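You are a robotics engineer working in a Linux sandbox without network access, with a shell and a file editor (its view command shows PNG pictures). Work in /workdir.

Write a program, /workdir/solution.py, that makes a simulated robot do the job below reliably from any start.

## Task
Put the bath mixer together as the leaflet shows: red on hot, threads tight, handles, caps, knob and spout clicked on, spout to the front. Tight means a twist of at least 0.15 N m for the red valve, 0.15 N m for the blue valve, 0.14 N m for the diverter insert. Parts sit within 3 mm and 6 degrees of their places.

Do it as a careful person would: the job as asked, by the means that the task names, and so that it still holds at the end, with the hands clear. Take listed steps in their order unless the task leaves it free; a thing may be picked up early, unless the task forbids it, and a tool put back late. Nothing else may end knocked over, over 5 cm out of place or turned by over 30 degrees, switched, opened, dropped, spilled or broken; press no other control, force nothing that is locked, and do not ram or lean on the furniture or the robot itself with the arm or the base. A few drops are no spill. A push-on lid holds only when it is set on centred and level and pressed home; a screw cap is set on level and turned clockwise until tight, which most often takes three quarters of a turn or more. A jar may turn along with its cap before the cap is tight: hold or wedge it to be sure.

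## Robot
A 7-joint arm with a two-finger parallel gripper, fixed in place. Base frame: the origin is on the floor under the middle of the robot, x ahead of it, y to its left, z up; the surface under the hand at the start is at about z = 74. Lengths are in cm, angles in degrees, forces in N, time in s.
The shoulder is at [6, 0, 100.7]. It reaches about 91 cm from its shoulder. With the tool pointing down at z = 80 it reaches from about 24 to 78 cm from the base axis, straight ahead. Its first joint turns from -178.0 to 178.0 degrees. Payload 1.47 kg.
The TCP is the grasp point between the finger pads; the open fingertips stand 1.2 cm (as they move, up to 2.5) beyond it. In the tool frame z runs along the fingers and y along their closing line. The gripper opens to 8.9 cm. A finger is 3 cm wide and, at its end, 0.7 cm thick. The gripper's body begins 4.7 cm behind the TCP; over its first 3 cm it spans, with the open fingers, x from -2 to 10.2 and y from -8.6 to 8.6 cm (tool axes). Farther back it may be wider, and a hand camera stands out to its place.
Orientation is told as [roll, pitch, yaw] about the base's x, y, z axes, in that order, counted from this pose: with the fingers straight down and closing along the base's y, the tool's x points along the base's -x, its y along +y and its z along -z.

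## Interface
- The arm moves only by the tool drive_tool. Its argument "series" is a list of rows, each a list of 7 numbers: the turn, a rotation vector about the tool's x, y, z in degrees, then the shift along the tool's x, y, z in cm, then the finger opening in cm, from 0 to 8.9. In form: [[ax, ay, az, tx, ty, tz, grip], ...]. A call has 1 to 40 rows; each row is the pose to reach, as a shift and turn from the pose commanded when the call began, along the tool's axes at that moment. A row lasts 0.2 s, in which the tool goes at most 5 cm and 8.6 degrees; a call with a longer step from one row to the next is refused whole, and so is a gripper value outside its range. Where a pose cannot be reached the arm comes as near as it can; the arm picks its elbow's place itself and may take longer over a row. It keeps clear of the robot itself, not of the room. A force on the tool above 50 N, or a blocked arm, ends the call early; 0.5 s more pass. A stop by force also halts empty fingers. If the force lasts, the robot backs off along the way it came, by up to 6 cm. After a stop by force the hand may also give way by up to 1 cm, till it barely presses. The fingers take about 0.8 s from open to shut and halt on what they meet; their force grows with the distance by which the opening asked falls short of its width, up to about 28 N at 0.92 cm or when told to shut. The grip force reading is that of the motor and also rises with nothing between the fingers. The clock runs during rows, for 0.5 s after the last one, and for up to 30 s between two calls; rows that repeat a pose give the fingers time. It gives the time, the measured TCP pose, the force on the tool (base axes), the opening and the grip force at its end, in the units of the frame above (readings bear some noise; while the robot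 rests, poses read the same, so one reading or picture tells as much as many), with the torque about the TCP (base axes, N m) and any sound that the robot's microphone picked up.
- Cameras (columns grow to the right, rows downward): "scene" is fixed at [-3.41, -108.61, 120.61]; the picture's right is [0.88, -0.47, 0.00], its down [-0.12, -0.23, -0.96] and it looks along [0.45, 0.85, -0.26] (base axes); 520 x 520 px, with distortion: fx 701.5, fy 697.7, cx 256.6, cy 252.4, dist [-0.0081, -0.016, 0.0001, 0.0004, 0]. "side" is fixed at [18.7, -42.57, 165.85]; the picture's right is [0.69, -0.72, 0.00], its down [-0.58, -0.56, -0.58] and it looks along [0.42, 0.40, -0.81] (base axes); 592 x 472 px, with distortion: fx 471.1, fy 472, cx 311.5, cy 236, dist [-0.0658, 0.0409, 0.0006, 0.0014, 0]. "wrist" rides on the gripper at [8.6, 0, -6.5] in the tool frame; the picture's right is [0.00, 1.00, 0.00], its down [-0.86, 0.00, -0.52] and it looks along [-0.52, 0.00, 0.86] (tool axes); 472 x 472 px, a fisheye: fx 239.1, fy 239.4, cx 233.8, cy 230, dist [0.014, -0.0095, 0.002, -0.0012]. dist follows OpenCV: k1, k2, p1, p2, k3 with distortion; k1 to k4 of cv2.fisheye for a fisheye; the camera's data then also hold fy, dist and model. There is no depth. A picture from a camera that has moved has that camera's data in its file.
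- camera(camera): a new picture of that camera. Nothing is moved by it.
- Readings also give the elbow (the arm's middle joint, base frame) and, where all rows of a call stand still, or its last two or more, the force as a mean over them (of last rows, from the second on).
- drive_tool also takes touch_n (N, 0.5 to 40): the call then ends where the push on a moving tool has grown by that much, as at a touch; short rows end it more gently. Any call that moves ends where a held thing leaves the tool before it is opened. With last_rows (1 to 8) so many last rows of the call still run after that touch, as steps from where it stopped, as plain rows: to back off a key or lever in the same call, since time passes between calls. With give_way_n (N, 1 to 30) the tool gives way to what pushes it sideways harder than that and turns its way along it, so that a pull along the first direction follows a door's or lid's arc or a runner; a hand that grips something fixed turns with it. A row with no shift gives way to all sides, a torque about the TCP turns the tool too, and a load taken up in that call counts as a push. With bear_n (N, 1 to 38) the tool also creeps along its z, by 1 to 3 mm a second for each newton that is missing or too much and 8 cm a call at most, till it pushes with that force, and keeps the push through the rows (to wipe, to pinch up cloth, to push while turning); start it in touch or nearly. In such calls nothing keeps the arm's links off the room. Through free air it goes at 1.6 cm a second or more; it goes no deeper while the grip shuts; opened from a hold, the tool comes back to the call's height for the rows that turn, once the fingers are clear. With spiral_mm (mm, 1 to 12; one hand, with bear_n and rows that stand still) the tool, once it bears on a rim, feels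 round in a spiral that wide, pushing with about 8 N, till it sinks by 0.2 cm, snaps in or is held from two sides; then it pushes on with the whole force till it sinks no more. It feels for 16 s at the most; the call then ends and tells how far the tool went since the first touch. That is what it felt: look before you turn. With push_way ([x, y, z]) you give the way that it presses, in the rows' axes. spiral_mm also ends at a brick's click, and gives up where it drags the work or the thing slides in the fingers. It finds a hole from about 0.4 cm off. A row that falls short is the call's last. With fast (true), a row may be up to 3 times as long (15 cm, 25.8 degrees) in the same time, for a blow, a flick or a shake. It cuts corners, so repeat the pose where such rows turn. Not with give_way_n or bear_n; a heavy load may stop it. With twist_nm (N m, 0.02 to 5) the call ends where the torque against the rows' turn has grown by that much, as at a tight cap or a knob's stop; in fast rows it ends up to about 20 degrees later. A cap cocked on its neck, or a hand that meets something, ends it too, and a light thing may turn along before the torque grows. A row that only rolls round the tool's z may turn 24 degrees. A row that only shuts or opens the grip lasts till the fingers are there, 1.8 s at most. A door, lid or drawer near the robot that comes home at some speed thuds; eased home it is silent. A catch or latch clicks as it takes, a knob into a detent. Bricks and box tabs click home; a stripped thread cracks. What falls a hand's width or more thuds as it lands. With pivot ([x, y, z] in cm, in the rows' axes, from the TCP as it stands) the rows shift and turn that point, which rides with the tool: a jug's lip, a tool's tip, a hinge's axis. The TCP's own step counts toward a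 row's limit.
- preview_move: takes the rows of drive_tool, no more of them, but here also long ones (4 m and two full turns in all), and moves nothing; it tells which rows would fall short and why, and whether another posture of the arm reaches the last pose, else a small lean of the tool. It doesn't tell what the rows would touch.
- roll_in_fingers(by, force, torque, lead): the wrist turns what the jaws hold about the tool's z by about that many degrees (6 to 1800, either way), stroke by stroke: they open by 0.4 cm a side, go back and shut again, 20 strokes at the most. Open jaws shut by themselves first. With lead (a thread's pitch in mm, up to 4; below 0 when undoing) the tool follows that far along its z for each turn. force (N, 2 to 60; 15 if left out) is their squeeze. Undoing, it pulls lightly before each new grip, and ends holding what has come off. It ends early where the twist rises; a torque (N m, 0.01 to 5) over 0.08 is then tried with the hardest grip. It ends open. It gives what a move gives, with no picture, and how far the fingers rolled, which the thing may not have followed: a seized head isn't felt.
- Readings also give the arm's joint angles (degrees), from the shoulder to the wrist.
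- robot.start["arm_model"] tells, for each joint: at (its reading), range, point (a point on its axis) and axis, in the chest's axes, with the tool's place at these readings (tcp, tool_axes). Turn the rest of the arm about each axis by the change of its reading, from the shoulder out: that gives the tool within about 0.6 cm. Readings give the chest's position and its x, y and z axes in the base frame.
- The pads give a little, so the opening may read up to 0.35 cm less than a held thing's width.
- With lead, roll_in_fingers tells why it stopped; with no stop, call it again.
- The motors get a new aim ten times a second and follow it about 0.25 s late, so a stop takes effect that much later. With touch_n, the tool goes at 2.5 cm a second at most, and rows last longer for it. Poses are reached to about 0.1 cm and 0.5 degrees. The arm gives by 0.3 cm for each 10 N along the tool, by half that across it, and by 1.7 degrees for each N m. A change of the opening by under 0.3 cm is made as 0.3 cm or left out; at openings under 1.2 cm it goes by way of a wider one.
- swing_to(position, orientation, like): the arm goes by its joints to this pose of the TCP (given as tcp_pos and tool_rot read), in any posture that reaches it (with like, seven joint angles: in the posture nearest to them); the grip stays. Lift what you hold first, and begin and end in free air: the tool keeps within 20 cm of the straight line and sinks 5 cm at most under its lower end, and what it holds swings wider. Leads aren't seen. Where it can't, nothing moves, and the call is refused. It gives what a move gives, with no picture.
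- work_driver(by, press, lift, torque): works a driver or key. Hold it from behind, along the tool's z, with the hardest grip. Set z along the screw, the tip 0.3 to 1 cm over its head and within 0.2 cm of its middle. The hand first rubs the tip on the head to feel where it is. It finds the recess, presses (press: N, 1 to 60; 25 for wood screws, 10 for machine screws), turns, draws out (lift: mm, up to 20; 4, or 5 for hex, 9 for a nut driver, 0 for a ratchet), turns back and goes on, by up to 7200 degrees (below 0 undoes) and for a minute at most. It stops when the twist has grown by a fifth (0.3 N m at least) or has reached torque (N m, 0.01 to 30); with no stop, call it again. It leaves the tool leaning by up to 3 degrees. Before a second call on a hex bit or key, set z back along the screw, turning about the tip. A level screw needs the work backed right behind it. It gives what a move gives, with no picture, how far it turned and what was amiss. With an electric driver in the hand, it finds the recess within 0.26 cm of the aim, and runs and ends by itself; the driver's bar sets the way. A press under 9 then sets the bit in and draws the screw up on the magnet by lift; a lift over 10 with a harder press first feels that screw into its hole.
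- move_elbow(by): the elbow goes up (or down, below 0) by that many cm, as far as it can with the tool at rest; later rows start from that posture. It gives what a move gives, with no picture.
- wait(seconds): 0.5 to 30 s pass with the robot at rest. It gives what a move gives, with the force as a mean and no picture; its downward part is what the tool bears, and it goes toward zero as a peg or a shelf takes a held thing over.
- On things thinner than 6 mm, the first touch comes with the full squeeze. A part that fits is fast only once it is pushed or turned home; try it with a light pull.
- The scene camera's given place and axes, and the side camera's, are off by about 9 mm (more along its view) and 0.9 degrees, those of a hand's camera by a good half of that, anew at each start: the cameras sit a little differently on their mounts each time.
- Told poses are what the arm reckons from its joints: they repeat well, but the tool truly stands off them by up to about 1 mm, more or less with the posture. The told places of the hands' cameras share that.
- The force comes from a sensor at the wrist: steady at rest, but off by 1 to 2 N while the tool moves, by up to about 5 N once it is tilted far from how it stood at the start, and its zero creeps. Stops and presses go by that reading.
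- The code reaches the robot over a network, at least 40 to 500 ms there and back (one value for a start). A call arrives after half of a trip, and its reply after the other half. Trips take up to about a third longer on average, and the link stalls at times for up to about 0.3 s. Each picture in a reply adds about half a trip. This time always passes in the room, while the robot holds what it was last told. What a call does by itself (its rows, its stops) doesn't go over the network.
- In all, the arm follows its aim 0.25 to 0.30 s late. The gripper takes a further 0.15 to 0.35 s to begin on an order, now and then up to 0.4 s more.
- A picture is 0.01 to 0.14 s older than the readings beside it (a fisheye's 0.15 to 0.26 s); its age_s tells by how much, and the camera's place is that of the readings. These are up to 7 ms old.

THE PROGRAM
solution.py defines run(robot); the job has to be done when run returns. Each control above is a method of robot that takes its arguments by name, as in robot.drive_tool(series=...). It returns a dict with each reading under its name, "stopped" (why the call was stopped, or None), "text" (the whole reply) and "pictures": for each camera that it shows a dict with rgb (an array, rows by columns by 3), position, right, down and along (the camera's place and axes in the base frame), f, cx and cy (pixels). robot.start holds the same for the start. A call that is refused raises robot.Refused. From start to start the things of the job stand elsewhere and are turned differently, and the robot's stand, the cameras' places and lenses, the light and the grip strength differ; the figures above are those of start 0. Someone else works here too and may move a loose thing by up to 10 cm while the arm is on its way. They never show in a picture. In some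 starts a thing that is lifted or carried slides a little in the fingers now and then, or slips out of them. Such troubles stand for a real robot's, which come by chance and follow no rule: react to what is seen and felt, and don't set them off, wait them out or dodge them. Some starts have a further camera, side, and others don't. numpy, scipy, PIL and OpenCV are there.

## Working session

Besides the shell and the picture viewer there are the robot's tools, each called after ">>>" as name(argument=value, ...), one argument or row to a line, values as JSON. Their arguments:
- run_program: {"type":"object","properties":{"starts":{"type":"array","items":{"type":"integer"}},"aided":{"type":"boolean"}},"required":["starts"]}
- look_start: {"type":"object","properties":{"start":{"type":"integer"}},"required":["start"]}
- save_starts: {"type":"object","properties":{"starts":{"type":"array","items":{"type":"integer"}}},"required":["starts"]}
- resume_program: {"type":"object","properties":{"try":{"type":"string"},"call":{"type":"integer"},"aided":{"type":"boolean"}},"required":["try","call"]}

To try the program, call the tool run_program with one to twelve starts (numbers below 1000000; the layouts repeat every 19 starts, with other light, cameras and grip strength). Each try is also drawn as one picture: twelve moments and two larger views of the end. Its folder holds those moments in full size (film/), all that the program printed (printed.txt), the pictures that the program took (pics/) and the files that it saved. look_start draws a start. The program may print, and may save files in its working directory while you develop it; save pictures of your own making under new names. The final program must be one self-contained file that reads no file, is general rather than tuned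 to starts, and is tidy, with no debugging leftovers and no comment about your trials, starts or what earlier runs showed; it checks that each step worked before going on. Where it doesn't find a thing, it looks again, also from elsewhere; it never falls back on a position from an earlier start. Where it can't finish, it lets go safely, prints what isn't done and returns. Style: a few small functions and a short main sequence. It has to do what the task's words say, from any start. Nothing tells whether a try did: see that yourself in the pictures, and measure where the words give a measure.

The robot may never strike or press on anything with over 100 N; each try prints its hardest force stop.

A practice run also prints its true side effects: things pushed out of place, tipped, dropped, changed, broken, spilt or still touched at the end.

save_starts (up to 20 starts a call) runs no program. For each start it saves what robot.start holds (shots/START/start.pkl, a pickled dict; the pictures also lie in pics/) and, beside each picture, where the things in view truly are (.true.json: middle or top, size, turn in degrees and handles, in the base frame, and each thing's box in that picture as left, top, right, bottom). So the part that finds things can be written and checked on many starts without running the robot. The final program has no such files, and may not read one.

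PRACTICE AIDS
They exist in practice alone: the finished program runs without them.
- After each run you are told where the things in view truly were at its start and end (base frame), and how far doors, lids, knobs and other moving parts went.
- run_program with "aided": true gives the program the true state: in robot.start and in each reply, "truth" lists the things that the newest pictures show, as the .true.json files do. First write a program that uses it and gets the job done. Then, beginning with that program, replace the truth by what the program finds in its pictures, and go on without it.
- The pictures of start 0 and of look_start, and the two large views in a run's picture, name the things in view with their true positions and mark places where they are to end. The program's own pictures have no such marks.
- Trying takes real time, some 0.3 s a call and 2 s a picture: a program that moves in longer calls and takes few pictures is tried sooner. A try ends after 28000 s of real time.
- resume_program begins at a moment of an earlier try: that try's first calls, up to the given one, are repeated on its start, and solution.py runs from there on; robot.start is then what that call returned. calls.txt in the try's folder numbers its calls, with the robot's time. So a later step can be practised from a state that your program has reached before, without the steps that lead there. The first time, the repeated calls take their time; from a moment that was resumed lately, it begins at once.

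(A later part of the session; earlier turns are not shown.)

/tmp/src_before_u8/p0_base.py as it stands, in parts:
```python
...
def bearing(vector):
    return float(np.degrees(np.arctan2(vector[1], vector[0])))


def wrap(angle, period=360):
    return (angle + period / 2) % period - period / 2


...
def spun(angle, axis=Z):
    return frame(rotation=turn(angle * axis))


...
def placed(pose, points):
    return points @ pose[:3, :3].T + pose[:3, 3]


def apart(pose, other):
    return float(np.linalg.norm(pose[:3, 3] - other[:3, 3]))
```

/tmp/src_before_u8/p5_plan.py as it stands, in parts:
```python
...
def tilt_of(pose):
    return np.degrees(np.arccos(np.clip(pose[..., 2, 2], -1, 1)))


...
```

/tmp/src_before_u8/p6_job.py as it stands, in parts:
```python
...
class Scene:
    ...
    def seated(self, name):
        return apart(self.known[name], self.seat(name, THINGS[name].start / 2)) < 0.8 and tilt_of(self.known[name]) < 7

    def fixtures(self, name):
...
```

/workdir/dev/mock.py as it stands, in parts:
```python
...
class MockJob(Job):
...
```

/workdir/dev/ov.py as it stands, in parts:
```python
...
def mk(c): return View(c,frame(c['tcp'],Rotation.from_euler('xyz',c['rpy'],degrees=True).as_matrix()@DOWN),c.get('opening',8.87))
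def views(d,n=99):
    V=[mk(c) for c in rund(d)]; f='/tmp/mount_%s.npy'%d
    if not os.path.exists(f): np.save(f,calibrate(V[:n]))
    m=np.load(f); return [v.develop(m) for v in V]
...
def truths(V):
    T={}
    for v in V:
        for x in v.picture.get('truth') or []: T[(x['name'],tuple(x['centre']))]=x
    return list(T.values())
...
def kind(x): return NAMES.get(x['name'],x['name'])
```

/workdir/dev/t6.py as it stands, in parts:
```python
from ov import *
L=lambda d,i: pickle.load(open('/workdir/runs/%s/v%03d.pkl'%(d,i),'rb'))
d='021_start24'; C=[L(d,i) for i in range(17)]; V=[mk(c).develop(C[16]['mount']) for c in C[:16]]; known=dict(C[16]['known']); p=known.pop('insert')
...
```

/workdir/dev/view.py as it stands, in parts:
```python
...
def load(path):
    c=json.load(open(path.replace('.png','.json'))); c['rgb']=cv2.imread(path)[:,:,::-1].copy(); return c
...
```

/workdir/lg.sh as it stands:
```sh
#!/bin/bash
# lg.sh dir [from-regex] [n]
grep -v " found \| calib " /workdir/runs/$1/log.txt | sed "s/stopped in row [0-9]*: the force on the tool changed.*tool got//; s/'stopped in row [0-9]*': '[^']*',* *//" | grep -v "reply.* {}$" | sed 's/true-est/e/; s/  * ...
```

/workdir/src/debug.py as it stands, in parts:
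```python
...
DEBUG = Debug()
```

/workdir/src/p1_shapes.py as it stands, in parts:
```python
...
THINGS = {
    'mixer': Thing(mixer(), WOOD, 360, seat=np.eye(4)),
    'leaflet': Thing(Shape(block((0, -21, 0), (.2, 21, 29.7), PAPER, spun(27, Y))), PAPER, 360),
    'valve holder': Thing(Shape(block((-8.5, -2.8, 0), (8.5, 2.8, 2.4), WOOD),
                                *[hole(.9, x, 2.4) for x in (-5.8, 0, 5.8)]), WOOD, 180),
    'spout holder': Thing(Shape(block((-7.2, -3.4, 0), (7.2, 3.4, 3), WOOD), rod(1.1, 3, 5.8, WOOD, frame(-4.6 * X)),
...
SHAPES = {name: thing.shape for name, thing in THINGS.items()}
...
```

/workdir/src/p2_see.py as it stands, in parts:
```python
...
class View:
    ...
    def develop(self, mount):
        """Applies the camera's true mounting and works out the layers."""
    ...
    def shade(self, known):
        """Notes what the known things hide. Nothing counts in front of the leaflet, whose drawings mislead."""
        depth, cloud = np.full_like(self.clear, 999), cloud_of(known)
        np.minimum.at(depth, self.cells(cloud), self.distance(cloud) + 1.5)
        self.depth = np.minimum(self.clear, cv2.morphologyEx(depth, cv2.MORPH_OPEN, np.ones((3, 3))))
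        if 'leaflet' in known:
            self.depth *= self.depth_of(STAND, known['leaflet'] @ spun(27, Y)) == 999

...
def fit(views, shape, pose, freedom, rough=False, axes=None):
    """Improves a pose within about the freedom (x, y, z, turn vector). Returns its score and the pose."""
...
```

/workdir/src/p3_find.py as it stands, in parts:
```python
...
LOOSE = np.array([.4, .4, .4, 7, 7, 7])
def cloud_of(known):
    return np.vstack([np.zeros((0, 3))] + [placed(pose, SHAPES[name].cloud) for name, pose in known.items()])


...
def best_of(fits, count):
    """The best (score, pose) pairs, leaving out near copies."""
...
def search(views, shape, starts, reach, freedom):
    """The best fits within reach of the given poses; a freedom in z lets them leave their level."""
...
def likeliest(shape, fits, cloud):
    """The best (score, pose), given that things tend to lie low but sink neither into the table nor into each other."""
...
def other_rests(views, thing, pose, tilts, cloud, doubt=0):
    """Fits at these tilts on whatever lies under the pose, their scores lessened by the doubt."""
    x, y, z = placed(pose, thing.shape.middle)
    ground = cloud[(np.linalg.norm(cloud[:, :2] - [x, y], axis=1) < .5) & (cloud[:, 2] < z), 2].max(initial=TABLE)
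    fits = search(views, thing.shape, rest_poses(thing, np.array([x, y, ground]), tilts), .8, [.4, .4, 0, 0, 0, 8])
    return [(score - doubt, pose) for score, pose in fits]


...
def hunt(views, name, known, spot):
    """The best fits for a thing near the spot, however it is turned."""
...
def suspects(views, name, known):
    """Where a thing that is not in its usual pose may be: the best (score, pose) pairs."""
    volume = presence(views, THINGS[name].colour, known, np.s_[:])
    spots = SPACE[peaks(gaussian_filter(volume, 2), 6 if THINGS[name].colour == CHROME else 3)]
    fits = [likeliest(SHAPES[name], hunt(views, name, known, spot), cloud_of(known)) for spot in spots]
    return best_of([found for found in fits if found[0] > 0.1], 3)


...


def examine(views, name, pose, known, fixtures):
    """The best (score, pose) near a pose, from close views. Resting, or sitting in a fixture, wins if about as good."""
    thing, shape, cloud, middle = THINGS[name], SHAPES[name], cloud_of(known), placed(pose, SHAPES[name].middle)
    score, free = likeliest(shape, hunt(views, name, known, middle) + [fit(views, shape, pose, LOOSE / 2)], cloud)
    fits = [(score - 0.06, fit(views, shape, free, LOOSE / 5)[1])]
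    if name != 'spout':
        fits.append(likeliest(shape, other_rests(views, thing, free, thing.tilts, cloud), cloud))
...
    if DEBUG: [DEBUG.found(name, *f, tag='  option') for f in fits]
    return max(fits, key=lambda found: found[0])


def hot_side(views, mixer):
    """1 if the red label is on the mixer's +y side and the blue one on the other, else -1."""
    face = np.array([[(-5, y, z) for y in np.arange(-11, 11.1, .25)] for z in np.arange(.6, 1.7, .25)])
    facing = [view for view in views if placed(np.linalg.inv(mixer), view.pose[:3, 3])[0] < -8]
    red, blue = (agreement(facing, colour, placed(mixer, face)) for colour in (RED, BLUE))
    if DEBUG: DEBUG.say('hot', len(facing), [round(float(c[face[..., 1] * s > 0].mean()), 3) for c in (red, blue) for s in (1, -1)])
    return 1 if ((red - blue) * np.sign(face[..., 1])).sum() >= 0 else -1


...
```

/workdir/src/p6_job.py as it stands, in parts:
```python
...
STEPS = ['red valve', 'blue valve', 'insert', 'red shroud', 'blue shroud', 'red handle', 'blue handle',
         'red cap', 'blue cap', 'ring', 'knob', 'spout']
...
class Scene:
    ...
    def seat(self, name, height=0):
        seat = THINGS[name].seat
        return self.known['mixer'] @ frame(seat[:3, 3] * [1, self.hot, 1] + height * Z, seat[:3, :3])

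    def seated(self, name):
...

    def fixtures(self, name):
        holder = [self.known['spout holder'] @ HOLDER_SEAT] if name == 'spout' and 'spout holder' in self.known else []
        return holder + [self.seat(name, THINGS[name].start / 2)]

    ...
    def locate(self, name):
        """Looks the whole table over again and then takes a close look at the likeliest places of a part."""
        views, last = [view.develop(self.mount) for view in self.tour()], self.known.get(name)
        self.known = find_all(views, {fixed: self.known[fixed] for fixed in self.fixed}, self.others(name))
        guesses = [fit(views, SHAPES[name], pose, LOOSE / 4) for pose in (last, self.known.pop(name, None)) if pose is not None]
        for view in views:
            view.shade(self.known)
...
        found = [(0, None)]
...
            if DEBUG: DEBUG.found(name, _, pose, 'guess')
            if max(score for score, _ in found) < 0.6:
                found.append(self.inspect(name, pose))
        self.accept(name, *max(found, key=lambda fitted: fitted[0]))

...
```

```bash
cd /workdir; for s in 61 64 63 47; do echo "#### $s"; ./lg.sh 033_start$s "=====" | grep -v "gripped\|NEW\|option\|square" | cut -c1-130 | awk '/plan/{p=$0} /spot/{s=$0} /above/{print p; print; getline; print; next} !/plan|spot/{print}'; done
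```

```text
#### 61
53/69 ===== cycle 0
67/108 plan 17.64 [ 56.89 -10.87 81.19] yaw -4 lean 23 roll -11 open 3.6 -> [56.9 -1.9 91.69] yaw 0 lean 0 roll -45
82/137 above v23 o 1.96 e [-0.08 0.03 -0.1 ] tilt 1 yaw -91.0 
83/137 spot v24 0.58 moved [-0.14 0.06 -0.26] e [-0. -0.1 0.12] tilt 1 yaw -91.0
88/143 touched v25 o 1.96 e [-0.03 -0.11 0.14] tilt 2 yaw -91.0 from goal [ 0. 0.02 -0.25]
99/159 true [([57.8, -1.0, 86.5], -90.0, 3)]
99/159 ===== cycle 1
145/230 plan 22.16 [43.2 37.77 77.16] yaw 190 lean -14 roll -6 open 3.6 -> [57.13 -3.09 90.7 ] yaw 248 lean -0 roll 90
159/257 above v40 o 2.0 e [-0.03 -0.05 0.01] tilt 0 yaw -90.0 
160/257 spot v41 0.59 moved [0.03 0.05 0. ] e [-0.06 -0.04 0.01] tilt 0 yaw -90.0
164/262 touched v42 o 2.0 e [-0.07 -0.05 0.04] tilt 1 yaw -89.0 from goal [ 0.07 -0.03 -0.03]
176/282 true [([57.8, -1.0, 86.5], -90.0, 3)]
176/282 ===== cycle 2
187/300 !!!! the fingers did not get it
219/344 guess spout 0.38 [58.03 -0.58 86.25] tilt 7 e [ 0. -1.4 0.05] tilt 3 yaw -76.0
232/389 guess spout 0.3 [56.97 -1.85 79.85] tilt 13 e [ 1.04 -0.15 6.44] tilt 3 yaw -76.0
245/408 guess spout 0.29 [59.14 -1.1 79.62] tilt 49 e [-0.87 -1.16 6.77] tilt 3 yaw -71.0
269/450 !!!! the fingers did not get it
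271/453 ===== cycle 3
280/464 !!!! the fingers did not get it
312/508 guess spout 0.32 [58.21 -1.25 86.21] tilt 2 e [ 1.72 -3.34 0.09] tilt 3 yaw -30.0
325/554 guess spout 0.29 [72.45 4.94 78.19] tilt 7 e [-12.52 -9.56 8.11] tilt 3 yaw -30.0
339/575 guess spout 0.29 [69.69 19.24 78.16] tilt 3 e [ -9.78 -23.87 8.14] tilt 3 yaw -30.0
353/594 !!!! it was not found
355/601 ===== cycle 4
#### 64
54/84 ===== cycle 0
54/84 plan 1.78 [ 65.16 -25.89 86. ] yaw 7 lean 0 roll 0 open 3.6 -> [62.49 -5.91 92.1 ] yaw -0 lean 0 roll 0
67/123 above v19 o 1.96 e [ 0.07 0.02 -0.03] tilt 0 yaw -90.0 
68/123 spot v20 0.66 moved [-0.05 0.08 -0.25] e [-0.06 -0.01 0.1 ] tilt 0 yaw -90.0
72/130 touched v21 o 1.96 e [-0.15 0.01 0.07] tilt 2 yaw -90.0 from goal [ 0.02 -0. -0.19]
81/146 true [([62.8, -6.0, 86.5], -90.0, 3)]
81/146 ===== cycle 1
128/230 plan 22.38 [45.23 7.36 77.06] yaw 205 lean -7 roll 6 open 3.6 -> [61.52 -3.82 90.7 ] yaw 64 lean -0 roll nan
142/261 above v36 o 2.0 e [-0.05 0.01 0.05] tilt 1 yaw -90.0 
143/261 spot v37 0.66 moved [-0.11 -0. 0. ] e [ 0.06 -0.04 0.05] tilt 1 yaw -90.0
147/267 touched v38 o 2.0 e [-0.02 0.01 0.05] tilt 1 yaw -91.0 from goal [ 0.02 -0.01 -0.05]
159/291 true [([62.8, -5.9, 86.5], -90.0, 3)]
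159/291 ===== cycle 2
216/400 reply [49.08, 9.6, 91.69] [0.1, -1.1, -1.3] 0.0 the held thing left the tool; the commanded pose is now the measured o {'h
216/400 !!!! it slipped out of the fingers
247/452 guess spout 0.73 [49.88 18.93 75.34] tilt 97 e [ 0.04 -0.13 0.08] tilt 96 yaw -102.0
260/501 guess spout 0.3 [51.88 -5.81 77.84] tilt 4 e [-1.97 24.45 -2.64] tilt 96 yaw -102.0
260/501 guess spout 0.21 [62.54 22.53 79.04] tilt 104 e [-12.53 -4.09 -3.61] tilt 96 yaw -102.0
273/525 plan 21.91 [50.4 14.18 77.02] yaw -12 lean -6 roll -6 open 3.6 -> [61.51 -7.99 90.7 ] yaw 247 lean -0 roll nan
286/554 above v73 o 2.0 e [-0.08 0.07 0.08] tilt 3 yaw -93.0 
287/554 spot v74 0.67 moved [0.13 0.32 0.02] e [-0.2 -0.02 0.07] tilt 3 yaw -93.0
291/561 touched v75 o 2.0 e [-0.14 0. -0.03] tilt 1 yaw -90.0 from goal [ 0.18 0.04 -0.04]
302/584 true [([62.8, -6.0, 86.5], -90.0, 3)]
302/584 ===== cycle 3
314/605 !!!! it slipped out of the fingers
315/607 reply [61.45, -3.32, 97.67] [-0.6, 1.8, 2.4] 0.0 {'heard': 'thud'}
345/658 guess spout 0.64 [ 57.04 -28.37 75.32] tilt 96 e [-0.01 -0.08 0.1 ] tilt 96 yaw -139.0
359/709 guess spout 0.41 [ 55.65 -28.29 78.08] tilt 137 e [ 1.35 -0.41 -2.53] tilt 96 yaw -139.0
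359/709 guess spout 0.37 [ 58.06 -32.73 79.44] tilt 166 e [-1.18 4.14 -3.84] tilt 96 yaw -139.0
372/732 plan 21.85 [ 54.58 -32.44 77.04] yaw -49 lean -6 roll -7 open 3.6 -> [61.5 -8.09 90.7 ] yaw 247 lean -0 roll nan
385/766 above v99 o 2.0 e [-0.08 -0.07 0.03] tilt 1 yaw -91.0 
386/766 spot v100 0.66 moved [0.07 0.11 0.01] e [-0.15 -0.02 0.03] tilt 1 yaw -91.0
390/772 touched v101 o 2.0 e [-0.1 -0.01 0.07] tilt 1 yaw -90.0 from goal [ 0.11 0.01 -0.07]
402/796 true [([62.8, -5.9, 86.5], -90.0, 3)]
402/796 ===== cycle 4
447/877 plan 21.9 [41.06 15.32 77.02] yaw 66 lean -6 roll 8 open 3.6 -> [61.5 -3.72 90.7 ] yaw 64 lean -0 roll nan
460/906 above v116 o 2.0 e [0.1 0.07 0.05] tilt 2 yaw -89.0 
461/906 spot v117 0.64 moved [0.04 0.12 0. ] e [ 0.06 -0.19 0.05] tilt 2 yaw -89.0
465/912 touched v118 o 2.0 e [ 0.1 -0.2 0.06] tilt 0 yaw -89.0 from goal [-0.03 0.01 1.21]
466/930 reply [60.72, -4.08, 90.22] [8.3, 0.9, 7.1] 2.0 {'the tool went since the first touch': [-0.78, -0.12, -0.44]}
468/932 spiralled v119 o 2.0 e [ 0.08 -0.08 0.02] tilt 5 yaw -88.0 from goal [-0. -0.05 -0.03]
480/956 true [([62.8, -6.0, 86.5], -90.0, 3)]
484/963 top 0.06 0
492/978 reply [64.52, -5.88, 93.9] [-0.6, -0.2, 27.7] 0.0 {'heard': 'snap'}
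492/978 press [-0.6 -0.2 27.7] -0.08 1
494/980 true [([63.0, -6.0, 86.5], -90.0, 0)]
#### 63
53/72 ===== cycle 0
53/72 plan 1.78 [ 57.41 -31.39 86. ] yaw -2 lean 0 roll 0 open 3.6 -> [ 57.42 -11. 92.1 ] yaw -0 lean 0 roll 0
67/110 above v19 o 1.96 e [ 0.03 0.06 -0.12] tilt 0 yaw -90.0 
68/110 spot v20 0.58 moved [ 0.03 -0.05 -0.12] e [0.18 0.08 0.13] tilt 0 yaw -90.0
72/115 touched v21 o 1.96 e [0.19 0.06 0.2 ] tilt 2 yaw -90.0 from goal [ 0.06 -0.05 -0.02]
81/129 true [([57.8, -11.0, 86.4], -90.0, 3)]
81/129 ===== cycle 1
127/199 plan 22.4 [38.07 22.64 77.31] yaw 15 lean 22 roll -6 open 3.6 -> [57.36 -8.76 90.7 ] yaw 219 lean 0 roll 90
141/227 above v36 o 2.0 e [ 0.13 -0.04 -0.06] tilt 0 yaw -89.0 
142/227 spot v37 0.57 moved [ 0.03 -0.49 0.05] e [ 0.11 0.12 -0.09] tilt 0 yaw -89.0
146/232 touched v38 o 2.0 e [0.13 0.16 0.02] tilt 7 yaw -93.0 from goal [ 0.04 -0.08 1.58]
147/249 reply [57.3, -9.34, 92.27] [1.6, 0.4, 5.7] 2.04 {'the tool went since the first touch': [-0.19, -0.3, -0.21]}
149/250 spiralled v39 o 2.04 e [ 0.22 0.31 -0. ] tilt 9 yaw -89.0 from goal [-0.09 -0.19 1.44]
149/250 !!!! it would not go on
188/309 guess spout 0.68 [37.46 27.17 75.46] tilt 96 e [ 0.13 -0.07 -0.04] tilt 96 yaw 104.0
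201/353 guess spout 0.28 [ 52.5 -36.08 79.33] tilt 22 e [-14.85 62.9 -4.11] tilt 96 yaw 104.0
201/353 guess spout 0.16 [76.03 33.48 78.16] tilt 10 e [-38.41 -6.62 -2.96] tilt 96 yaw 104.0
214/373 plan 22.46 [37.75 22.62 77.23] yaw 194 lean -14 roll 6 open 3.6 -> [57.05 -8.83 90.7 ] yaw 61 lean -0 roll -90
229/404 above v60 o 2.0 e [-0.06 -0.02 -0.03] tilt 0 yaw -90.0 
230/404 spot v61 0.61 moved [-0.2 0.03 0. ] e [ 0.14 -0.09 -0.03] tilt 0 yaw -90.0
234/409 touched v62 o 2.0 e [ 0.13 -0.1 -0.01] tilt 0 yaw -89.0 from goal [ 0.03 -0.01 1.4 ]
235/428 reply [56.52, -8.8, 90.14] [7.0, 2.2, 4.4] 2.0 {'the tool went since the first touch': [-0.6, 0.0, -0.47]}
237/429 spiralled v63 o 2.0 e [0.26 0.18 0.05] tilt 5 yaw -91.0 from goal [-0.14 -0.61 -0.07]
249/450 true [([57.8, -11.0, 86.4], -90.0, 3)]
249/450 ===== cycle 2
295/520 plan 21.83 [32.86 26.12 77.18] yaw 120 lean -7 roll 6 open 3.6 -> [56.43 -8.81 90.7 ] yaw 64 lean -0 roll -90
309/545 above v78 o 2.0 e [ 0.05 -0.05 -0.03] tilt 1 yaw -89.0 
310/545 spot v79 0.61 moved [ 0.14 -0.09 0. ] e [-0.09 -0.05 -0.03] tilt 1 yaw -89.0
314/550 touched v80 o 2.0 e [-0.04 0.02 -0.07] tilt 1 yaw -90.0 from goal [ 0.16 -0.05 -0. ]
326/571 true [([57.8, -11.0, 86.4], -90.0, 3)]
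326/571 ===== cycle 3
371/640 plan 22.39 [ 39.15 -31.52 77.14] yaw 175 lean -6 roll -6 open 3.6 -> [ 56.44 -13.09 90.7 ] yaw 247 lean -0 roll 90
385/664 above v95 o 2.0 e [ 0.11 0.06 -0.05] tilt 1 yaw -91.0 
386/664 spot v96 0.54 moved [ 0.02 -0. 0. ] e [ 0.09 0.21 -0.05] tilt 1 yaw -91.0
390/670 touched v97 o 2.0 e [0.04 0.22 0.09] tilt 1 yaw -92.0 from goal [ 0.05 -0.01 -0.08]
401/691 true [([57.8, -11.0, 86.4], -90.0, 3)]
401/691 ===== cycle 4
447/760 plan 21.96 [ 36.73 -34.22 77.18] yaw 61 lean -8 roll 6 open 3.6 -> [56.43 -8.81 90.7 ] yaw 64 lean -0 roll -90
461/783 above v112 o 2.0 e [ 0.01 0.03 -0.06] tilt 0 yaw -90.0 
462/783 spot v113 0.62 moved [ 0.06 -0.14 0. ] e [-0.05 -0.05 0.04] tilt 0 yaw -90.0
467/789 touched v114 o 2.0 e [-0. -0.08 0.04] tilt 1 yaw -90.0 from goal [ 0.09 -0.08 -0.04]
479/810 true [([57.8, -11.0, 86.4], -90.0, 3)]
483/816 top 0.04 0
488/825 reply [59.66, -11.04, 94.01] [2.4, -0.2, 19.7] 0.0 {'heard': 'snap'}
488/825 press [ 2.4 -0.2 19.7] 0.03 1
490/826 true [([58.0, -11.0, 86.5], -90.0, 0)]
#### 47
53/83 ===== cycle 0
67/127 plan 7.81 [ 59.32 -22.26 83.68] yaw 96 lean 7 roll 4 open 3.6 -> [57.64 -0.96 92.09] yaw -0 lean -7 roll 0
81/159 above v23 o 1.95 e [-0.01 0.08 0.04] tilt 1 yaw -90.0 
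82/159 spot v24 0.64 moved [-0.14 0.18 0.08] e [-0.16 0. -0.24] tilt 1 yaw -90.0
86/166 touched v25 o 1.95 e [-0.18 0.03 -0.19] tilt 3 yaw -90.0 from goal [0. 0.02 0.07]
95/181 true [([57.8, -1.0, 86.5], -90.0, 3)]
95/181 ===== cycle 1
140/264 plan 21.82 [44.79 24.05 77.21] yaw -2 lean -13 roll -6 open 3.6 -> [57.08 -3.13 90.7 ] yaw 248 lean -0 roll nan
153/294 above v40 o 2.01 e [-0.08 0.12 0.12] tilt 1 yaw -92.0 
154/294 spot v41 0.6 moved [0.14 0.17 0. ] e [-0.23 -0.1 0.12] tilt 1 yaw -92.0
158/300 touched v42 o 2.01 e [-0.2 -0.17 0. ] tilt 2 yaw -87.0 from goal [ 0.17 0.06 -0.08]
170/324 true [([57.8, -1.0, 86.5], -90.0, 3)]
170/324 ===== cycle 2
216/408 plan 21.99 [ 38.01 -34.44 77.14] yaw 39 lean -7 roll -6 open 3.6 -> [56.47 -3.05 90.7 ] yaw 247 lean -0 roll nan
230/440 above v57 o 2.01 e [0.11 0.07 0.1 ] tilt 0 yaw -91.0 
231/440 spot v58 0.59 moved [0.13 0.15 0. ] e [-0.01 -0.04 0.09] tilt 0 yaw -91.0
235/446 touched v59 o 2.01 e [-0.02 -0.02 0.04] tilt 2 yaw -89.0 from goal [ 0.06 -0.01 -0.04]
246/469 true [([57.8, -1.0, 86.5], -90.0, 3)]
246/469 ===== cycle 3
291/552 plan 21.88 [43.67 23.85 77.09] yaw -24 lean -6 roll -6 open 3.6 -> [56.47 -3.05 90.7 ] yaw 247 lean -0 roll nan
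304/580 above v74 o 2.01 e [-0.21 0.07 0.02] tilt 1 yaw -92.0 
305/580 spot v75 0.57 moved [0.09 0.18 0. ] e [-0.3 -0.02 0.02] tilt 1 yaw -92.0
309/586 touched v76 o 2.01 e [-0.24 0.03 -0.03] tilt 2 yaw -90.0 from goal [ 0.2 0.08 -0.07]
320/609 true [([57.8, -1.0, 86.5], -90.0, 3)]
320/609 ===== cycle 4
365/692 plan 22.01 [ 38.58 -30.8 77.09] yaw -57 lean -7 roll 5 open 3.6 -> [56.49 1.03 90.7 ] yaw 64 lean -0 roll nan
379/723 above v91 o 2.01 e [-0.09 -0.09 0.05] tilt 1 yaw -89.0 
380/723 spot v92 0.66 moved [0.01 0.03 0. ] e [-0.1 -0.08 0.05] tilt 1 yaw -89.0
384/730 touched v93 o 2.01 e [-0.02 -0.01 0.05] tilt 2 yaw -92.0 from goal [ 0.08 -0.09 -0.04]
396/754 true [([57.8, -0.9, 86.5], -90.0, 3)]
401/762 top -0.01 0
408/776 reply [59.76, -0.97, 93.89] [-3.0, -0.1, 27.7] 0.0 {'heard': 'snap'}
408/776 press [-3. -0.1 27.7] -0.09 1
410/778 true [([58.0, -0.9, 86.5], -91.0, 0)]
```

```bash
cd /workdir; python3 - <<'EOF'
p='src/p3_find.py'; s=open(p).read()
old=s[s.index("def examine("):s.index("def hot_side")]
new='''def in_fixtures(views, thing, fixtures):
    """For each of the poses in which a fixture would hold a thing, the best fit however the thing is turned in it."""
    return [max(search(views, thing.shape, [fixture @ spun(yaw) for yaw in range(0, thing.repeat or 1, 10)], 0,
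                       [.2, .2, 0, 0, 0, 6 * (thing.repeat > 0)]), key=lambda found: found[0]) for fixture in fixtures]


def examine(views, name, pose, known, fixtures):
    """The best (score, pose) near a pose, from close views. Resting, or sitting in a fixture, wins if about as good."""
    thing, shape, cloud, middle = THINGS[name], SHAPES[name], cloud_of(known), placed(pose, SHAPES[name].middle)
    score, free = likeliest(shape, hunt(views, name, known, middle) + [fit(views, shape, pose, LOOSE / 2)], cloud)
    fits = [(score - 0.06, fit(views, shape, free, LOOSE / 5)[1])]
    if name != 'spout':
        fits.append(likeliest(shape, other_rests(views, thing, free, thing.tilts, cloud), cloud))
    fits += [fit(views, shape, held, [.1, .1, .15, 0, 0, 2]) for _, held in
             in_fixtures(views, thing, [fixture for fixture in fixtures if apart(fixture, pose) < 2])]
    if DEBUG: [DEBUG.found(name, *f, tag='  option') for f in fits]
    return max(fits, key=lambda found: found[0])


'''
s=s.replace(old,new); open(p,'w').write(s)
p='src/p6_job.py'; s=open(p).read()
s=s.replace('''        return apart(self.known[name], self.seat(name, THINGS[name].start / 2)) < 0.8 and tilt_of(self.known[name]) < 7
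''','''        thing, pose, seat = THINGS[name], self.known[name], self.seat(name, THINGS[name].start / 2)
        askew = abs(wrap(bearing(pose[:3, 0]) - bearing(seat[:3, 0]), thing.repeat or 1))
        return apart(pose, seat) < 0.8 and tilt_of(pose) < 7 and askew < 8
''')
s=s.replace('''        found = [(0, None)]
        for _, pose in best_of(guesses + suspects(views, name, self.known), 3):
''','''        guesses += suspects(views, name, self.known) + in_fixtures(views, THINGS[name], self.fixtures(name))
        found = [(0, None)]
        for _, pose in best_of(guesses, 3):
''')
open(p,'w').write(s)
EOF
cd dev; export OMP_NUM_THREADS=1 OPENBLAS_NUM_THREADS=1; cat > t7.py <<'EOF'
from mock import *
L=lambda d,i: pickle.load(open('/workdir/runs/%s/v%03d.pkl'%(d,i),'rb'))
# every tour / ring of views in the runs: false scores at the seats
for d in sys.argv[1:]:
    fs=sorted(glob.glob('/workdir/runs/%s/v*.pkl'%d)); C=[pickle.load(open(f,'rb')) for f in fs]
    tour=[abs(c['tcp'][2]-97)<.3 and c['opening']>8 for c in C]; i=16
    while i<len(C):
        if all(tour[i:i+7]):
            j=i
            while j<len(C) and tour[j]: j+=1
            V=[mk(c).develop(c['mount']) for c in C[i:j]]; c=C[i]; known={k:v for k,v in c['known'].items() if k in SHAPES}
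            job=MockJob(known); T=truths(V)
            name='spout' if 'x0' in c['known'] else [n for n in STEPS if n not in c['done']][0]
            known.pop(name,None)
            for v in V: v.shade(known)
            r=in_fixtures(V,THINGS[name],job.scene.fixtures(name))
            print(d,i,name,[(round(float(s),2),round(bearing(p[:3,0]))) for s,p in r],[(x['centre'],x['yaw']) for x in T if kind(x)==name.replace('red sh','sh').replace('blue sh','sh')],flush=True); i=j
        i+=1
EOF
python3 t7.py 033_start61 031_start{63,66,69} 024_start{41,45,47,50,51} 023_start38
```

```text
033_start61 45 spout [(0.15, -20), (0.73, 13)] [([58.0, -2.0, 86.5], -76.0)]
033_start61 70 spout [(0.15, -21), (0.58, 61)] [([59.9, -4.6, 86.5], -30.0)]
031_start63 53 red cap [(0.2, 0)] [([41.2, -15.8, 74.8], 10.0)]
031_start66 19 red valve [(0.11, 0)] [([71.3, 21.9, 75.2], -156.0)]
031_start66 35 red valve [(0.11, 0)] [([74.5, 23.7, 75.2], 49.0)]
031_start69 29 insert [(0.3, 0)] [([74.5, 19.3, 75.2], -127.0)]
031_start69 56 blue shroud [(0.33, 0)] [([62.1, 6.5, 83.9], -87.0), ([48.1, 15.4, 75.1], 73.0)]
024_start41 41 red shroud [(0.4, 0)] [([40.3, 34.6, 75.1], -114.0), ([44.6, -2.2, 75.1], -82.0)]
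024_start41 68 red shroud [(0.39, 0)] []
024_start41 133 knob [(0.78, 0)] [([71.6, -1.0, 85.7], -79.0)]
024_start41 150 knob [(0.81, 0)] [([71.6, -1.0, 85.7], -79.0)]
024_start41 169 knob [(0.77, 0)] [([71.6, -0.9, 85.7], -81.0)]
024_start41 192 knob [(0.8, 0)] [([71.6, -0.9, 85.7], -81.0)]
024_start41 209 knob [(0.8, 0)] [([71.6, -0.9, 85.7], -81.0)]
024_start45 45 red handle [(0.1, 90)] [([46.4, -30.5, 75.3], -57.0)]
024_start45 59 red handle [(0.1, 90)] [([42.3, -22.1, 75.3], -48.0)]
024_start47 27 insert [(0.26, 0)] [([52.8, 10.1, 75.2], 140.0)]
024_start50 72 knob [(0.73, 0)] [([66.6, -1.0, 85.7], -180.0)]
024_start50 85 knob [(0.76, 0)] [([66.6, -1.0, 85.7], 180.0)]
024_start50 98 knob [(0.74, 0)] [([66.6, -1.0, 85.7], -180.0)]
024_start50 111 knob [(0.73, 0)] [([66.6, -1.0, 85.7], -180.0)]
024_start50 124 knob [(0.71, 0)] [([66.6, -1.0, 85.7], 180.0)]
024_start51 53 blue shroud [(0.28, 0)] [([75.6, 28.9, 75.1], 46.0), ([62.1, 11.5, 83.9], -155.0)]
024_start51 103 knob [(0.87, 0)] [([66.6, 4.0, 85.7], -70.0)]
024_start51 116 knob [(0.86, 0)] [([66.6, 4.0, 85.7], -71.0)]
024_start51 129 knob [(0.85, 0)] [([66.6, 4.0, 85.7], -71.0)]
024_start51 142 knob [(0.87, 0)] [([66.6, 4.0, 85.7], -72.0)]
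024_start51 155 knob [(0.87, 0)] [([66.6, 4.0, 85.7], -73.0)]
023_start38 22 blue valve [(0.13, 0)] [([50.1, -0.4, 75.2], -78.0)]
023_start38 62 red shroud [(0.23, 0)] [([73.5, 36.2, 75.1], 170.0), ([65.8, 29.6, 75.1], -46.0)]
```

```bash
cd /workdir/src; wc -l *.py build.sh; cat build.sh; cat p0_base.py p1_shapes.py
```

```text
   47 debug.py
   62 p0_base.py
  225 p1_shapes.py
  205 p2_see.py
  203 p3_find.py
  136 p4_arm.py
  170 p5_plan.py
  370 p6_job.py
    5 build.sh
 1423 total
#!/bin/bash
# dev build: ./build.sh [extra.py ...]
cd /workdir/src
cat p[0-6]*.py debug.py "$@" | sed "s/View(self.robot.camera(camera='wrist')/View(DEBUG.camera(self.robot)/; s/^    if DEBUG: print(len(a)/    if DEBUG: DEBUG.say('calib', len(a)/" > ../solution.py
python3 -m pyflakes ../solution.py 2>/dev/null | head
"""Puts the bath mixer together, guided by the wrist camera and the force sensor. Units: cm, degrees, N."""
import itertools
import re
from dataclasses import dataclass

import cv2
import numpy as np
from scipy.ndimage import gaussian_filter, maximum_filter
from scipy.optimize import least_squares
from scipy.spatial import cKDTree
from scipy.spatial.transform import Rotation

TABLE = 74.0
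X, Y, Z = np.eye(3)


# ---------------------------------------------------------------- geometry

def unit(vectors):
    return vectors / (np.linalg.norm(vectors, axis=-1, keepdims=True) + 1e-12)


def turn(vector):
    return Rotation.from_rotvec(vector, degrees=True).as_matrix()


def turn_vector(rotation):
    return Rotation.from_matrix(rotation).as_rotvec(degrees=True)


def heading(angle):
    return np.array([np.cos(np.radians(angle)), np.sin(np.radians(angle)), 0.0])


def bearing(vector):
    return float(np.degrees(np.arctan2(vector[1], vector[0])))


def wrap(angle, period=360):
    return (angle + period / 2) % period - period / 2


def frame(position=(0, 0, 0), rotation=np.eye(3)):
    pose = np.eye(4)
    pose[:3, :3], pose[:3, 3] = rotation, position
    return pose


def spun(angle, axis=Z):
    return frame(rotation=turn(angle * axis))


def shifted(pose, shift):
    return frame(shift) @ pose


def placed(pose, points):
    return points @ pose[:3, :3].T + pose[:3, 3]


def apart(pose, other):
    return float(np.linalg.norm(pose[:3, 3] - other[:3, 3]))


# ---------------------------------------------------------------- shapes

RED, BLUE, BRASS, WOOD, PAPER, CHROME, DARK = range(7)
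SCATTER = np.outer(np.arange(1, 40001), [0.7548776662, 0.5698402910]) % 1


def draw_lots(weights, count):
    """Indices spread evenly in proportion to the weights, and how far into its share each one fell."""
    ends = np.cumsum(weights)
    marks = (np.arange(count) + 0.5) / count * ends[-1]
    index = np.searchsorted(ends, marks)
    return index, (ends[index] - marks) / weights[index]


class Shape:
    """A surface of four-sided facets, made of skins: (rings of points, a colour for each band between two rings)."""

    def __init__(self, *skins):
        facets, colours, edges, sides = [], [], [], []
        for rings, bands in skins:
            beside = np.roll(rings, -1, 1)
            index = sum(map(len, facets)) + np.arange(len(bands) * rings.shape[1]).reshape(len(bands), -1)
            facets.append(np.stack([rings[:-1], beside[:-1], beside[1:], rings[1:]], 2).reshape(-1, 4, 3))
            colours.append(np.repeat(bands, rings.shape[1]))
            edges += [np.stack([rings[:-1], rings[1:]], 2), np.stack([rings[1:-1], beside[1:-1]], 2)]
            sides += [np.stack([index, np.roll(index, 1, 1)], 2), np.stack([index[:-1], index[1:]], 2)]
        self.facets, self.colours = np.concatenate(facets), np.concatenate(colours)
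        self.edges = np.concatenate([e.reshape(-1, 2, 3) for e in edges])
        self.sides = np.concatenate([s.reshape(-1, 2) for s in sides])
        spans = np.cross(self.facets[:, 2] - self.facets[:, 0], self.facets[:, 3] - self.facets[:, 1]) / 2
        self.areas, self.normals = np.linalg.norm(spans, axis=1), unit(spans)
        left, right = self.sides.T
        bend = (self.normals[left] * self.normals[right]).sum(1)
        self.sharp = (bend < 0.8) | (self.colours[left] != self.colours[right])
        spots = self.spots(draw_lots(self.areas, min(int(self.areas.sum() * 8), 8000))[0])
        self.cloud = np.vstack([spots, self.edges[:, 0]])
        self.middle, self.balance = (self.cloud.min(0) + self.cloud.max(0)) / 2, spots.mean(0)

    def spots(self, index):
        a, b = SCATTER[:len(index)].T
        return np.einsum('kn,nkd->nd', [(1 - a) * (1 - b), a * (1 - b), a * b, (1 - a) * b], self.facets[index])

    def hides(self, points, eye, front):
        """Which points lie behind the facets that front the eye."""
        corners, normals, rays = self.facets[front] - eye, self.normals[front], points - eye
        walls = np.cross(corners, np.roll(corners, -1, 1)).transpose(1, 2, 0)
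        return ((rays @ walls <= 1e-9).all(0) & (rays @ normals.T < (corners[:, 0] * normals).sum(1) - 0.08)).any(1)


def lathe(profile, pose=np.eye(4), sides=20):
    """A skin turned from (radius, height, colour of the band that follows), listed from the bottom up."""
    circle = np.array([heading(a) for a in np.arange(sides) * 360 / sides])
    return placed(pose, np.array([r * circle + z * Z for r, z, _ in profile])), [c for _, _, c in profile[:-1]]


def rod(radius, low, high, colour, pose=np.eye(4), sides=20):
    return lathe([(0, low, colour), (radius, low, colour), (radius, high, colour), (0, high, colour)], pose, sides)


def block(low, high, colour, pose=np.eye(4)):
    rings, bands = rod(2 ** 0.5, -1, 1, colour, spun(45), 4)
    return placed(pose, low + (rings + 1) / 2 * np.subtract(high, low)), bands


def valve(colour):
    return Shape(lathe([(0, 0, colour), (.8, 0, colour), (.8, .35, BRASS), (.83, 1.75, BRASS)]),
                 rod(1.385, 1.75, 3.1, BRASS, spun(30), 6),
                 lathe([(.85, 3.1, colour), (.85, 4, BRASS), (.4, 4.3, BRASS), (.4, 5.8, BRASS), (0, 5.8, BRASS)]))


def handle(colour):
    ball = [(.7 * np.sin(a), 2.3 - .7 * np.cos(a), colour) for a in np.linspace(0, np.pi, 8)]
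    arms = [frame(1.75 * Z) @ spun(a) @ spun(90, Y) for a in (45, 135, 225, 315)]
    hub = [(.45, .5, DARK), (.45, 0, CHROME), (1.35, 0, colour), (1.35, .7, CHROME), (1.35, 2.6, CHROME),
           (.74, 2.6, DARK), (.74, 2, DARK)]
    return Shape(lathe(hub), *[lathe(ball, arm, 12) for arm in arms],
                 *[lathe([(.35, 1.35, CHROME), (.35, 1.7, CHROME)], arm, 12) for arm in arms])


def cap(colour):
    return Shape(lathe([(0, 0, CHROME), (.65, 0, CHROME), (.65, .6, CHROME), (1.15, .6, CHROME), (1.15, 1, colour),
                        (1.15, 1.35, colour), (.9, 1.55, colour), (0, 1.6, colour)]))


def insert():
    return Shape(lathe([(0, 0, BRASS), (.65, 0, BRASS), (.65, 1.3, BRASS), (1.25, 1.3, BRASS), (1.25, 2.7, BRASS),
                        (.3, 2.7, CHROME), (.3, 4.1, CHROME), (0, 4.1, CHROME)]))


def shroud():
    return Shape(lathe([(.9, 1, DARK), (1.7, 0, CHROME), (2.05, 0, CHROME), (2.05, 1.2, CHROME), (1.87, 1.6, CHROME),
                        (1.35, 2.2, CHROME), (.9, 2.2, DARK), (.9, 1.6, DARK)]))


def ring():
    return Shape(lathe([(1.41, .9, CHROME), (1.41, 0, CHROME), (1.95, 0, CHROME), (1.95, 1, CHROME), (1.41, 1, CHROME),
                        (1.41, .9, CHROME)]))


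def knob():
    return Shape(lathe([(0, 0, DARK), (1, 0, DARK), (1, .5, CHROME), (1, 1.7, CHROME), (1.2, 1.7, CHROME),
                        (1.2, 2.1, CHROME), (1.05, 2.35, CHROME), (0, 2.4, CHROME)]))


def spout():
    """Its foot stands on the origin and its outlet lies toward -x."""
    bends = [frame((x, 0, 9.6 - radius)) @ spun(-angle, Y) @ frame(radius * X)
             for x, radius, start in ((-2.8, 2.8, 0), (-6.65, 1.8, 90)) for angle in range(start, start + 91, 15)]
    foot = [(0, .1, BRASS), (.92, .1, BRASS), (.92, 1.85, CHROME), (1.68, 1.85, CHROME), (1.68, 2.8, CHROME), (.95, 3.3, CHROME)]
    outlet = [(.95, 1.55, CHROME), (1.1, 1.55, CHROME), (1.1, 3, DARK), (0, 3, DARK)]
    skins = [lathe(foot)] + [lathe([(.95, 0, CHROME)], bend) for bend in bends] + [lathe(outlet, bends[-1])]
    rings = np.concatenate([skin[0] for skin in skins])
    return Shape((rings, [BRASS] * 2 + [CHROME] * (len(rings) - 4) + [DARK]))


def mixer():
    """The origin lies on the table under the middle boss; the labels face -x."""
    port = [(2.7, 2.2, CHROME), (2.7, 2.6, CHROME), (1.7, 3.4, CHROME), (2.1, 4.2, CHROME), (2.1, 8.75, CHROME),
            (1.28, 8.75, BRASS), (.9, 8.75, DARK), (.9, 8, DARK)]
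    boss = [(1.9, 4, CHROME), (1.9, 7.6, CHROME), (1.3, 7.6, CHROME), (1.3, 8.75, CHROME), (1, 8.75, DARK), (1, 8, DARK)]
    post = [(1.5, 4.2, CHROME), (1.5, 8.75, CHROME), (.74, 8.75, DARK), (.74, 8, DARK)]
    return Shape(block((-5, -12, 0), (7, 12, 2.2), WOOD), lathe(port, frame(7.5 * Y)),
                 lathe(port, frame(-7.5 * Y)), lathe(boss), lathe(post, frame(4.6 * X)),
                 lathe([(1.7, -5.6, CHROME), (1.7, 5.6, CHROME)], frame(5.7 * Z) @ spun(90, X)))


def hole(radius, x, top):
    return lathe([(radius + .05, top, WOOD), (radius, top, DARK), (0, top, DARK)], frame(x * X))


@dataclass
class Hold:
    """A place for the fingers: they close along the y axis of its pose."""
    width: float
    pose: np.ndarray
    span: np.ndarray            # half of the stretch that the pads must cover


@dataclass
class Thing:
    shape: Shape
    colour: int                 # what gives it away from afar
    repeat: int = 0             # the turn about its axis after which it looks the same; 0 if it is round
    tilts: tuple = (0,)         # how it can rest, the usual way first
    holds: tuple = ()           # for putting it on
    grabs: tuple = ()           # good enough for moving it about
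    low: float = 0              # the fingers stay this far over its bottom when it goes on
    seat: np.ndarray = None     # where it ends, in the mixer's frame
    entry: float = 0            # how far over the seat it is still free
    start: float = 0            # how far over the seat it comes to rest before it is screwed or pressed home
    joint: str = 'loose'
    rim: float = 0              # the opening at which the fingertips meet its top


def band(width, low, high):
    return Hold(width, frame((low + high) / 2 * Z), (high - low) / 2 * Z)


def pinches(thing):
    """Holds across a whole thing, wherever its two outermost spots lie about opposite each other."""
    holds = []
    for yaw, tilt in itertools.product(range(0, thing.repeat or 1, 15), range(-90, 91, 15)):
        axes = spun(yaw) @ spun(tilt, X)
        points = thing.shape.cloud @ axes[:3, :3]
        one, two = (points[depth > depth.max() - .05].mean(0) for depth in (points[:, 1], -points[:, 1]))
        width, span = (one - two)[1], (one - two) / 2 * [1, 0, 1]
        if np.linalg.norm(span) < width / 4.5 and width < 7:
            holds.append(Hold(width, axes @ frame((one + two) / 2), abs(span) + .2))
    return holds


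def side_parts(name, colour, y):
    balls = [Hold(4.7, frame(1.7 * Z), 1.2 * X)]
    arm = [Hold(1.4, spun(a) @ frame((2.3, 0, 1.75)), .2 * X) for a in (45, 225)]
    return {f'{name} valve': Thing(valve(colour), BRASS, 0, (90, 0), [band(2.6, 2.6, 2.85)],
                                   [band(.8, 4.7, 5.5), band(1.65, .4, 1.2)], 1.2, frame((0, y, 7)), 1.75, .8, 'thread'),
            f'{name} handle': Thing(handle(colour), colour, 90, (0, 57.5, 180), balls, arm, .3,
                                    frame((0, y, 11.2)) @ spun(45), 1.6, .12, 'click'),
            f'{name} cap': Thing(cap(colour), colour, 0, (0, 50, 90, 180), [band(2.25, .9, 1.2)], [], .6,
                                 frame((0, y, 13.35)), .45, .1, 'click'),
            f'{name} shroud': Thing(shroud(), CHROME, 0, (0, 90, 130, 180), [band(4.1, .7, 1)], [], .3, frame((0, y, 8.8)), 4,
                                    rim=2.1)}


def tube(pose):
    return [Hold(2, pose @ spun(angle), .7 * Z) for angle in range(0, 360, 15)]


THINGS = {
    'mixer': Thing(mixer(), WOOD, 360, seat=np.eye(4)),
    'leaflet': Thing(Shape(block((0, -21, 0), (.2, 21, 29.7), PAPER, spun(27, Y))), PAPER, 360),
    'valve holder': Thing(Shape(block((-8.5, -2.8, 0), (8.5, 2.8, 2.4), WOOD),
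                                *[hole(.9, x, 2.4) for x in (-5.8, 0, 5.8)]), WOOD, 180),
    'spout holder': Thing(Shape(block((-7.2, -3.4, 0), (7.2, 3.4, 3), WOOD), rod(1.1, 3, 5.8, WOOD, frame(-4.6 * X)),
                                hole(.95, 3.8, 3)),
                          WOOD, 360),
    'spout': Thing(spout(), CHROME, 360, (0,), tube(frame((-4.5, 0, 9.6)) @ spun(90, Y)), tube(frame(5.5 * Z)), 3.5,
                   frame(7 * Z), 1.65, .1, 'click'),
    **side_parts('red', RED, 7.5), **side_parts('blue', BLUE, -7.5),
    'insert': Thing(insert(), BRASS, 0, (90, 65, 124, 0), [band(2.5, 2.2, 2.45)], [band(.6, 3.2, 3.9), band(1.3, .2, .75)],
                    .95, frame((4.6, 0, 7.55)), 1.2, .4, 'thread'),
    'ring': Thing(ring(), CHROME, 0, (0, 90), [band(3.9, .55, .75)], [], .2, frame(7.8 * Z), .95, rim=3),
    'knob': Thing(knob(), CHROME, 0, (0, 83, 180), [band(2.35, 1.75, 2.05)], [], .5, frame((4.6, 0, 10.4)), 1.25, .12, 'click'),
}
SHAPES = {name: thing.shape for name, thing in THINGS.items()}
STAND = np.array([((-.2, -21.5, 0), (18, 21.5, 30))])       # a box around the leaflet and what it leans on, in the sheet's axes


def finger_reach(opening):
    """How far the fingertips stand beyond the TCP."""
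    return np.sqrt(5.5 ** 2 - (opening - 1.8) ** 2 / 4) - 3.0


def hand_boxes(opening):
    """The gripper, its camera and the wrist as (low corner, high corner) in tool axes."""
    tip, side = finger_reach(opening), opening / 2
    finger = [((-1.5, side, tip - 1.3), (1.5, side + .7, tip)), ((-1.5, side, tip - 5), (1.5, side + 1.4, tip - 1.3)),
              ((-1.5, side - 1, tip - 6.5), (1.5, side + 2.8, tip - 4.5)),
              ((-1.5, 0, tip - 10), (1.5, side + 4.9, tip - 6.2))]
    fingers = [box for low, high in finger for box in ((low, high), ((low[0], -high[1], low[2]), (high[0], -low[1], high[2])))]
    body = [((-2.4, -5.1, -7), (2.4, 5.1, -4.7)), ((-3.8, -5.1, -14.5), (3.8, 5.1, -7)), ((-5.9, -3, -12.5), (0, 3, -8)),
            ((3.8, -2, -14), (11.2, 2, -5)), ((-4, -4, -21), (4, 4, -14.5)), ((-7, -7, -34), (7, 7, -21))]
    return np.array(fingers + body)
```

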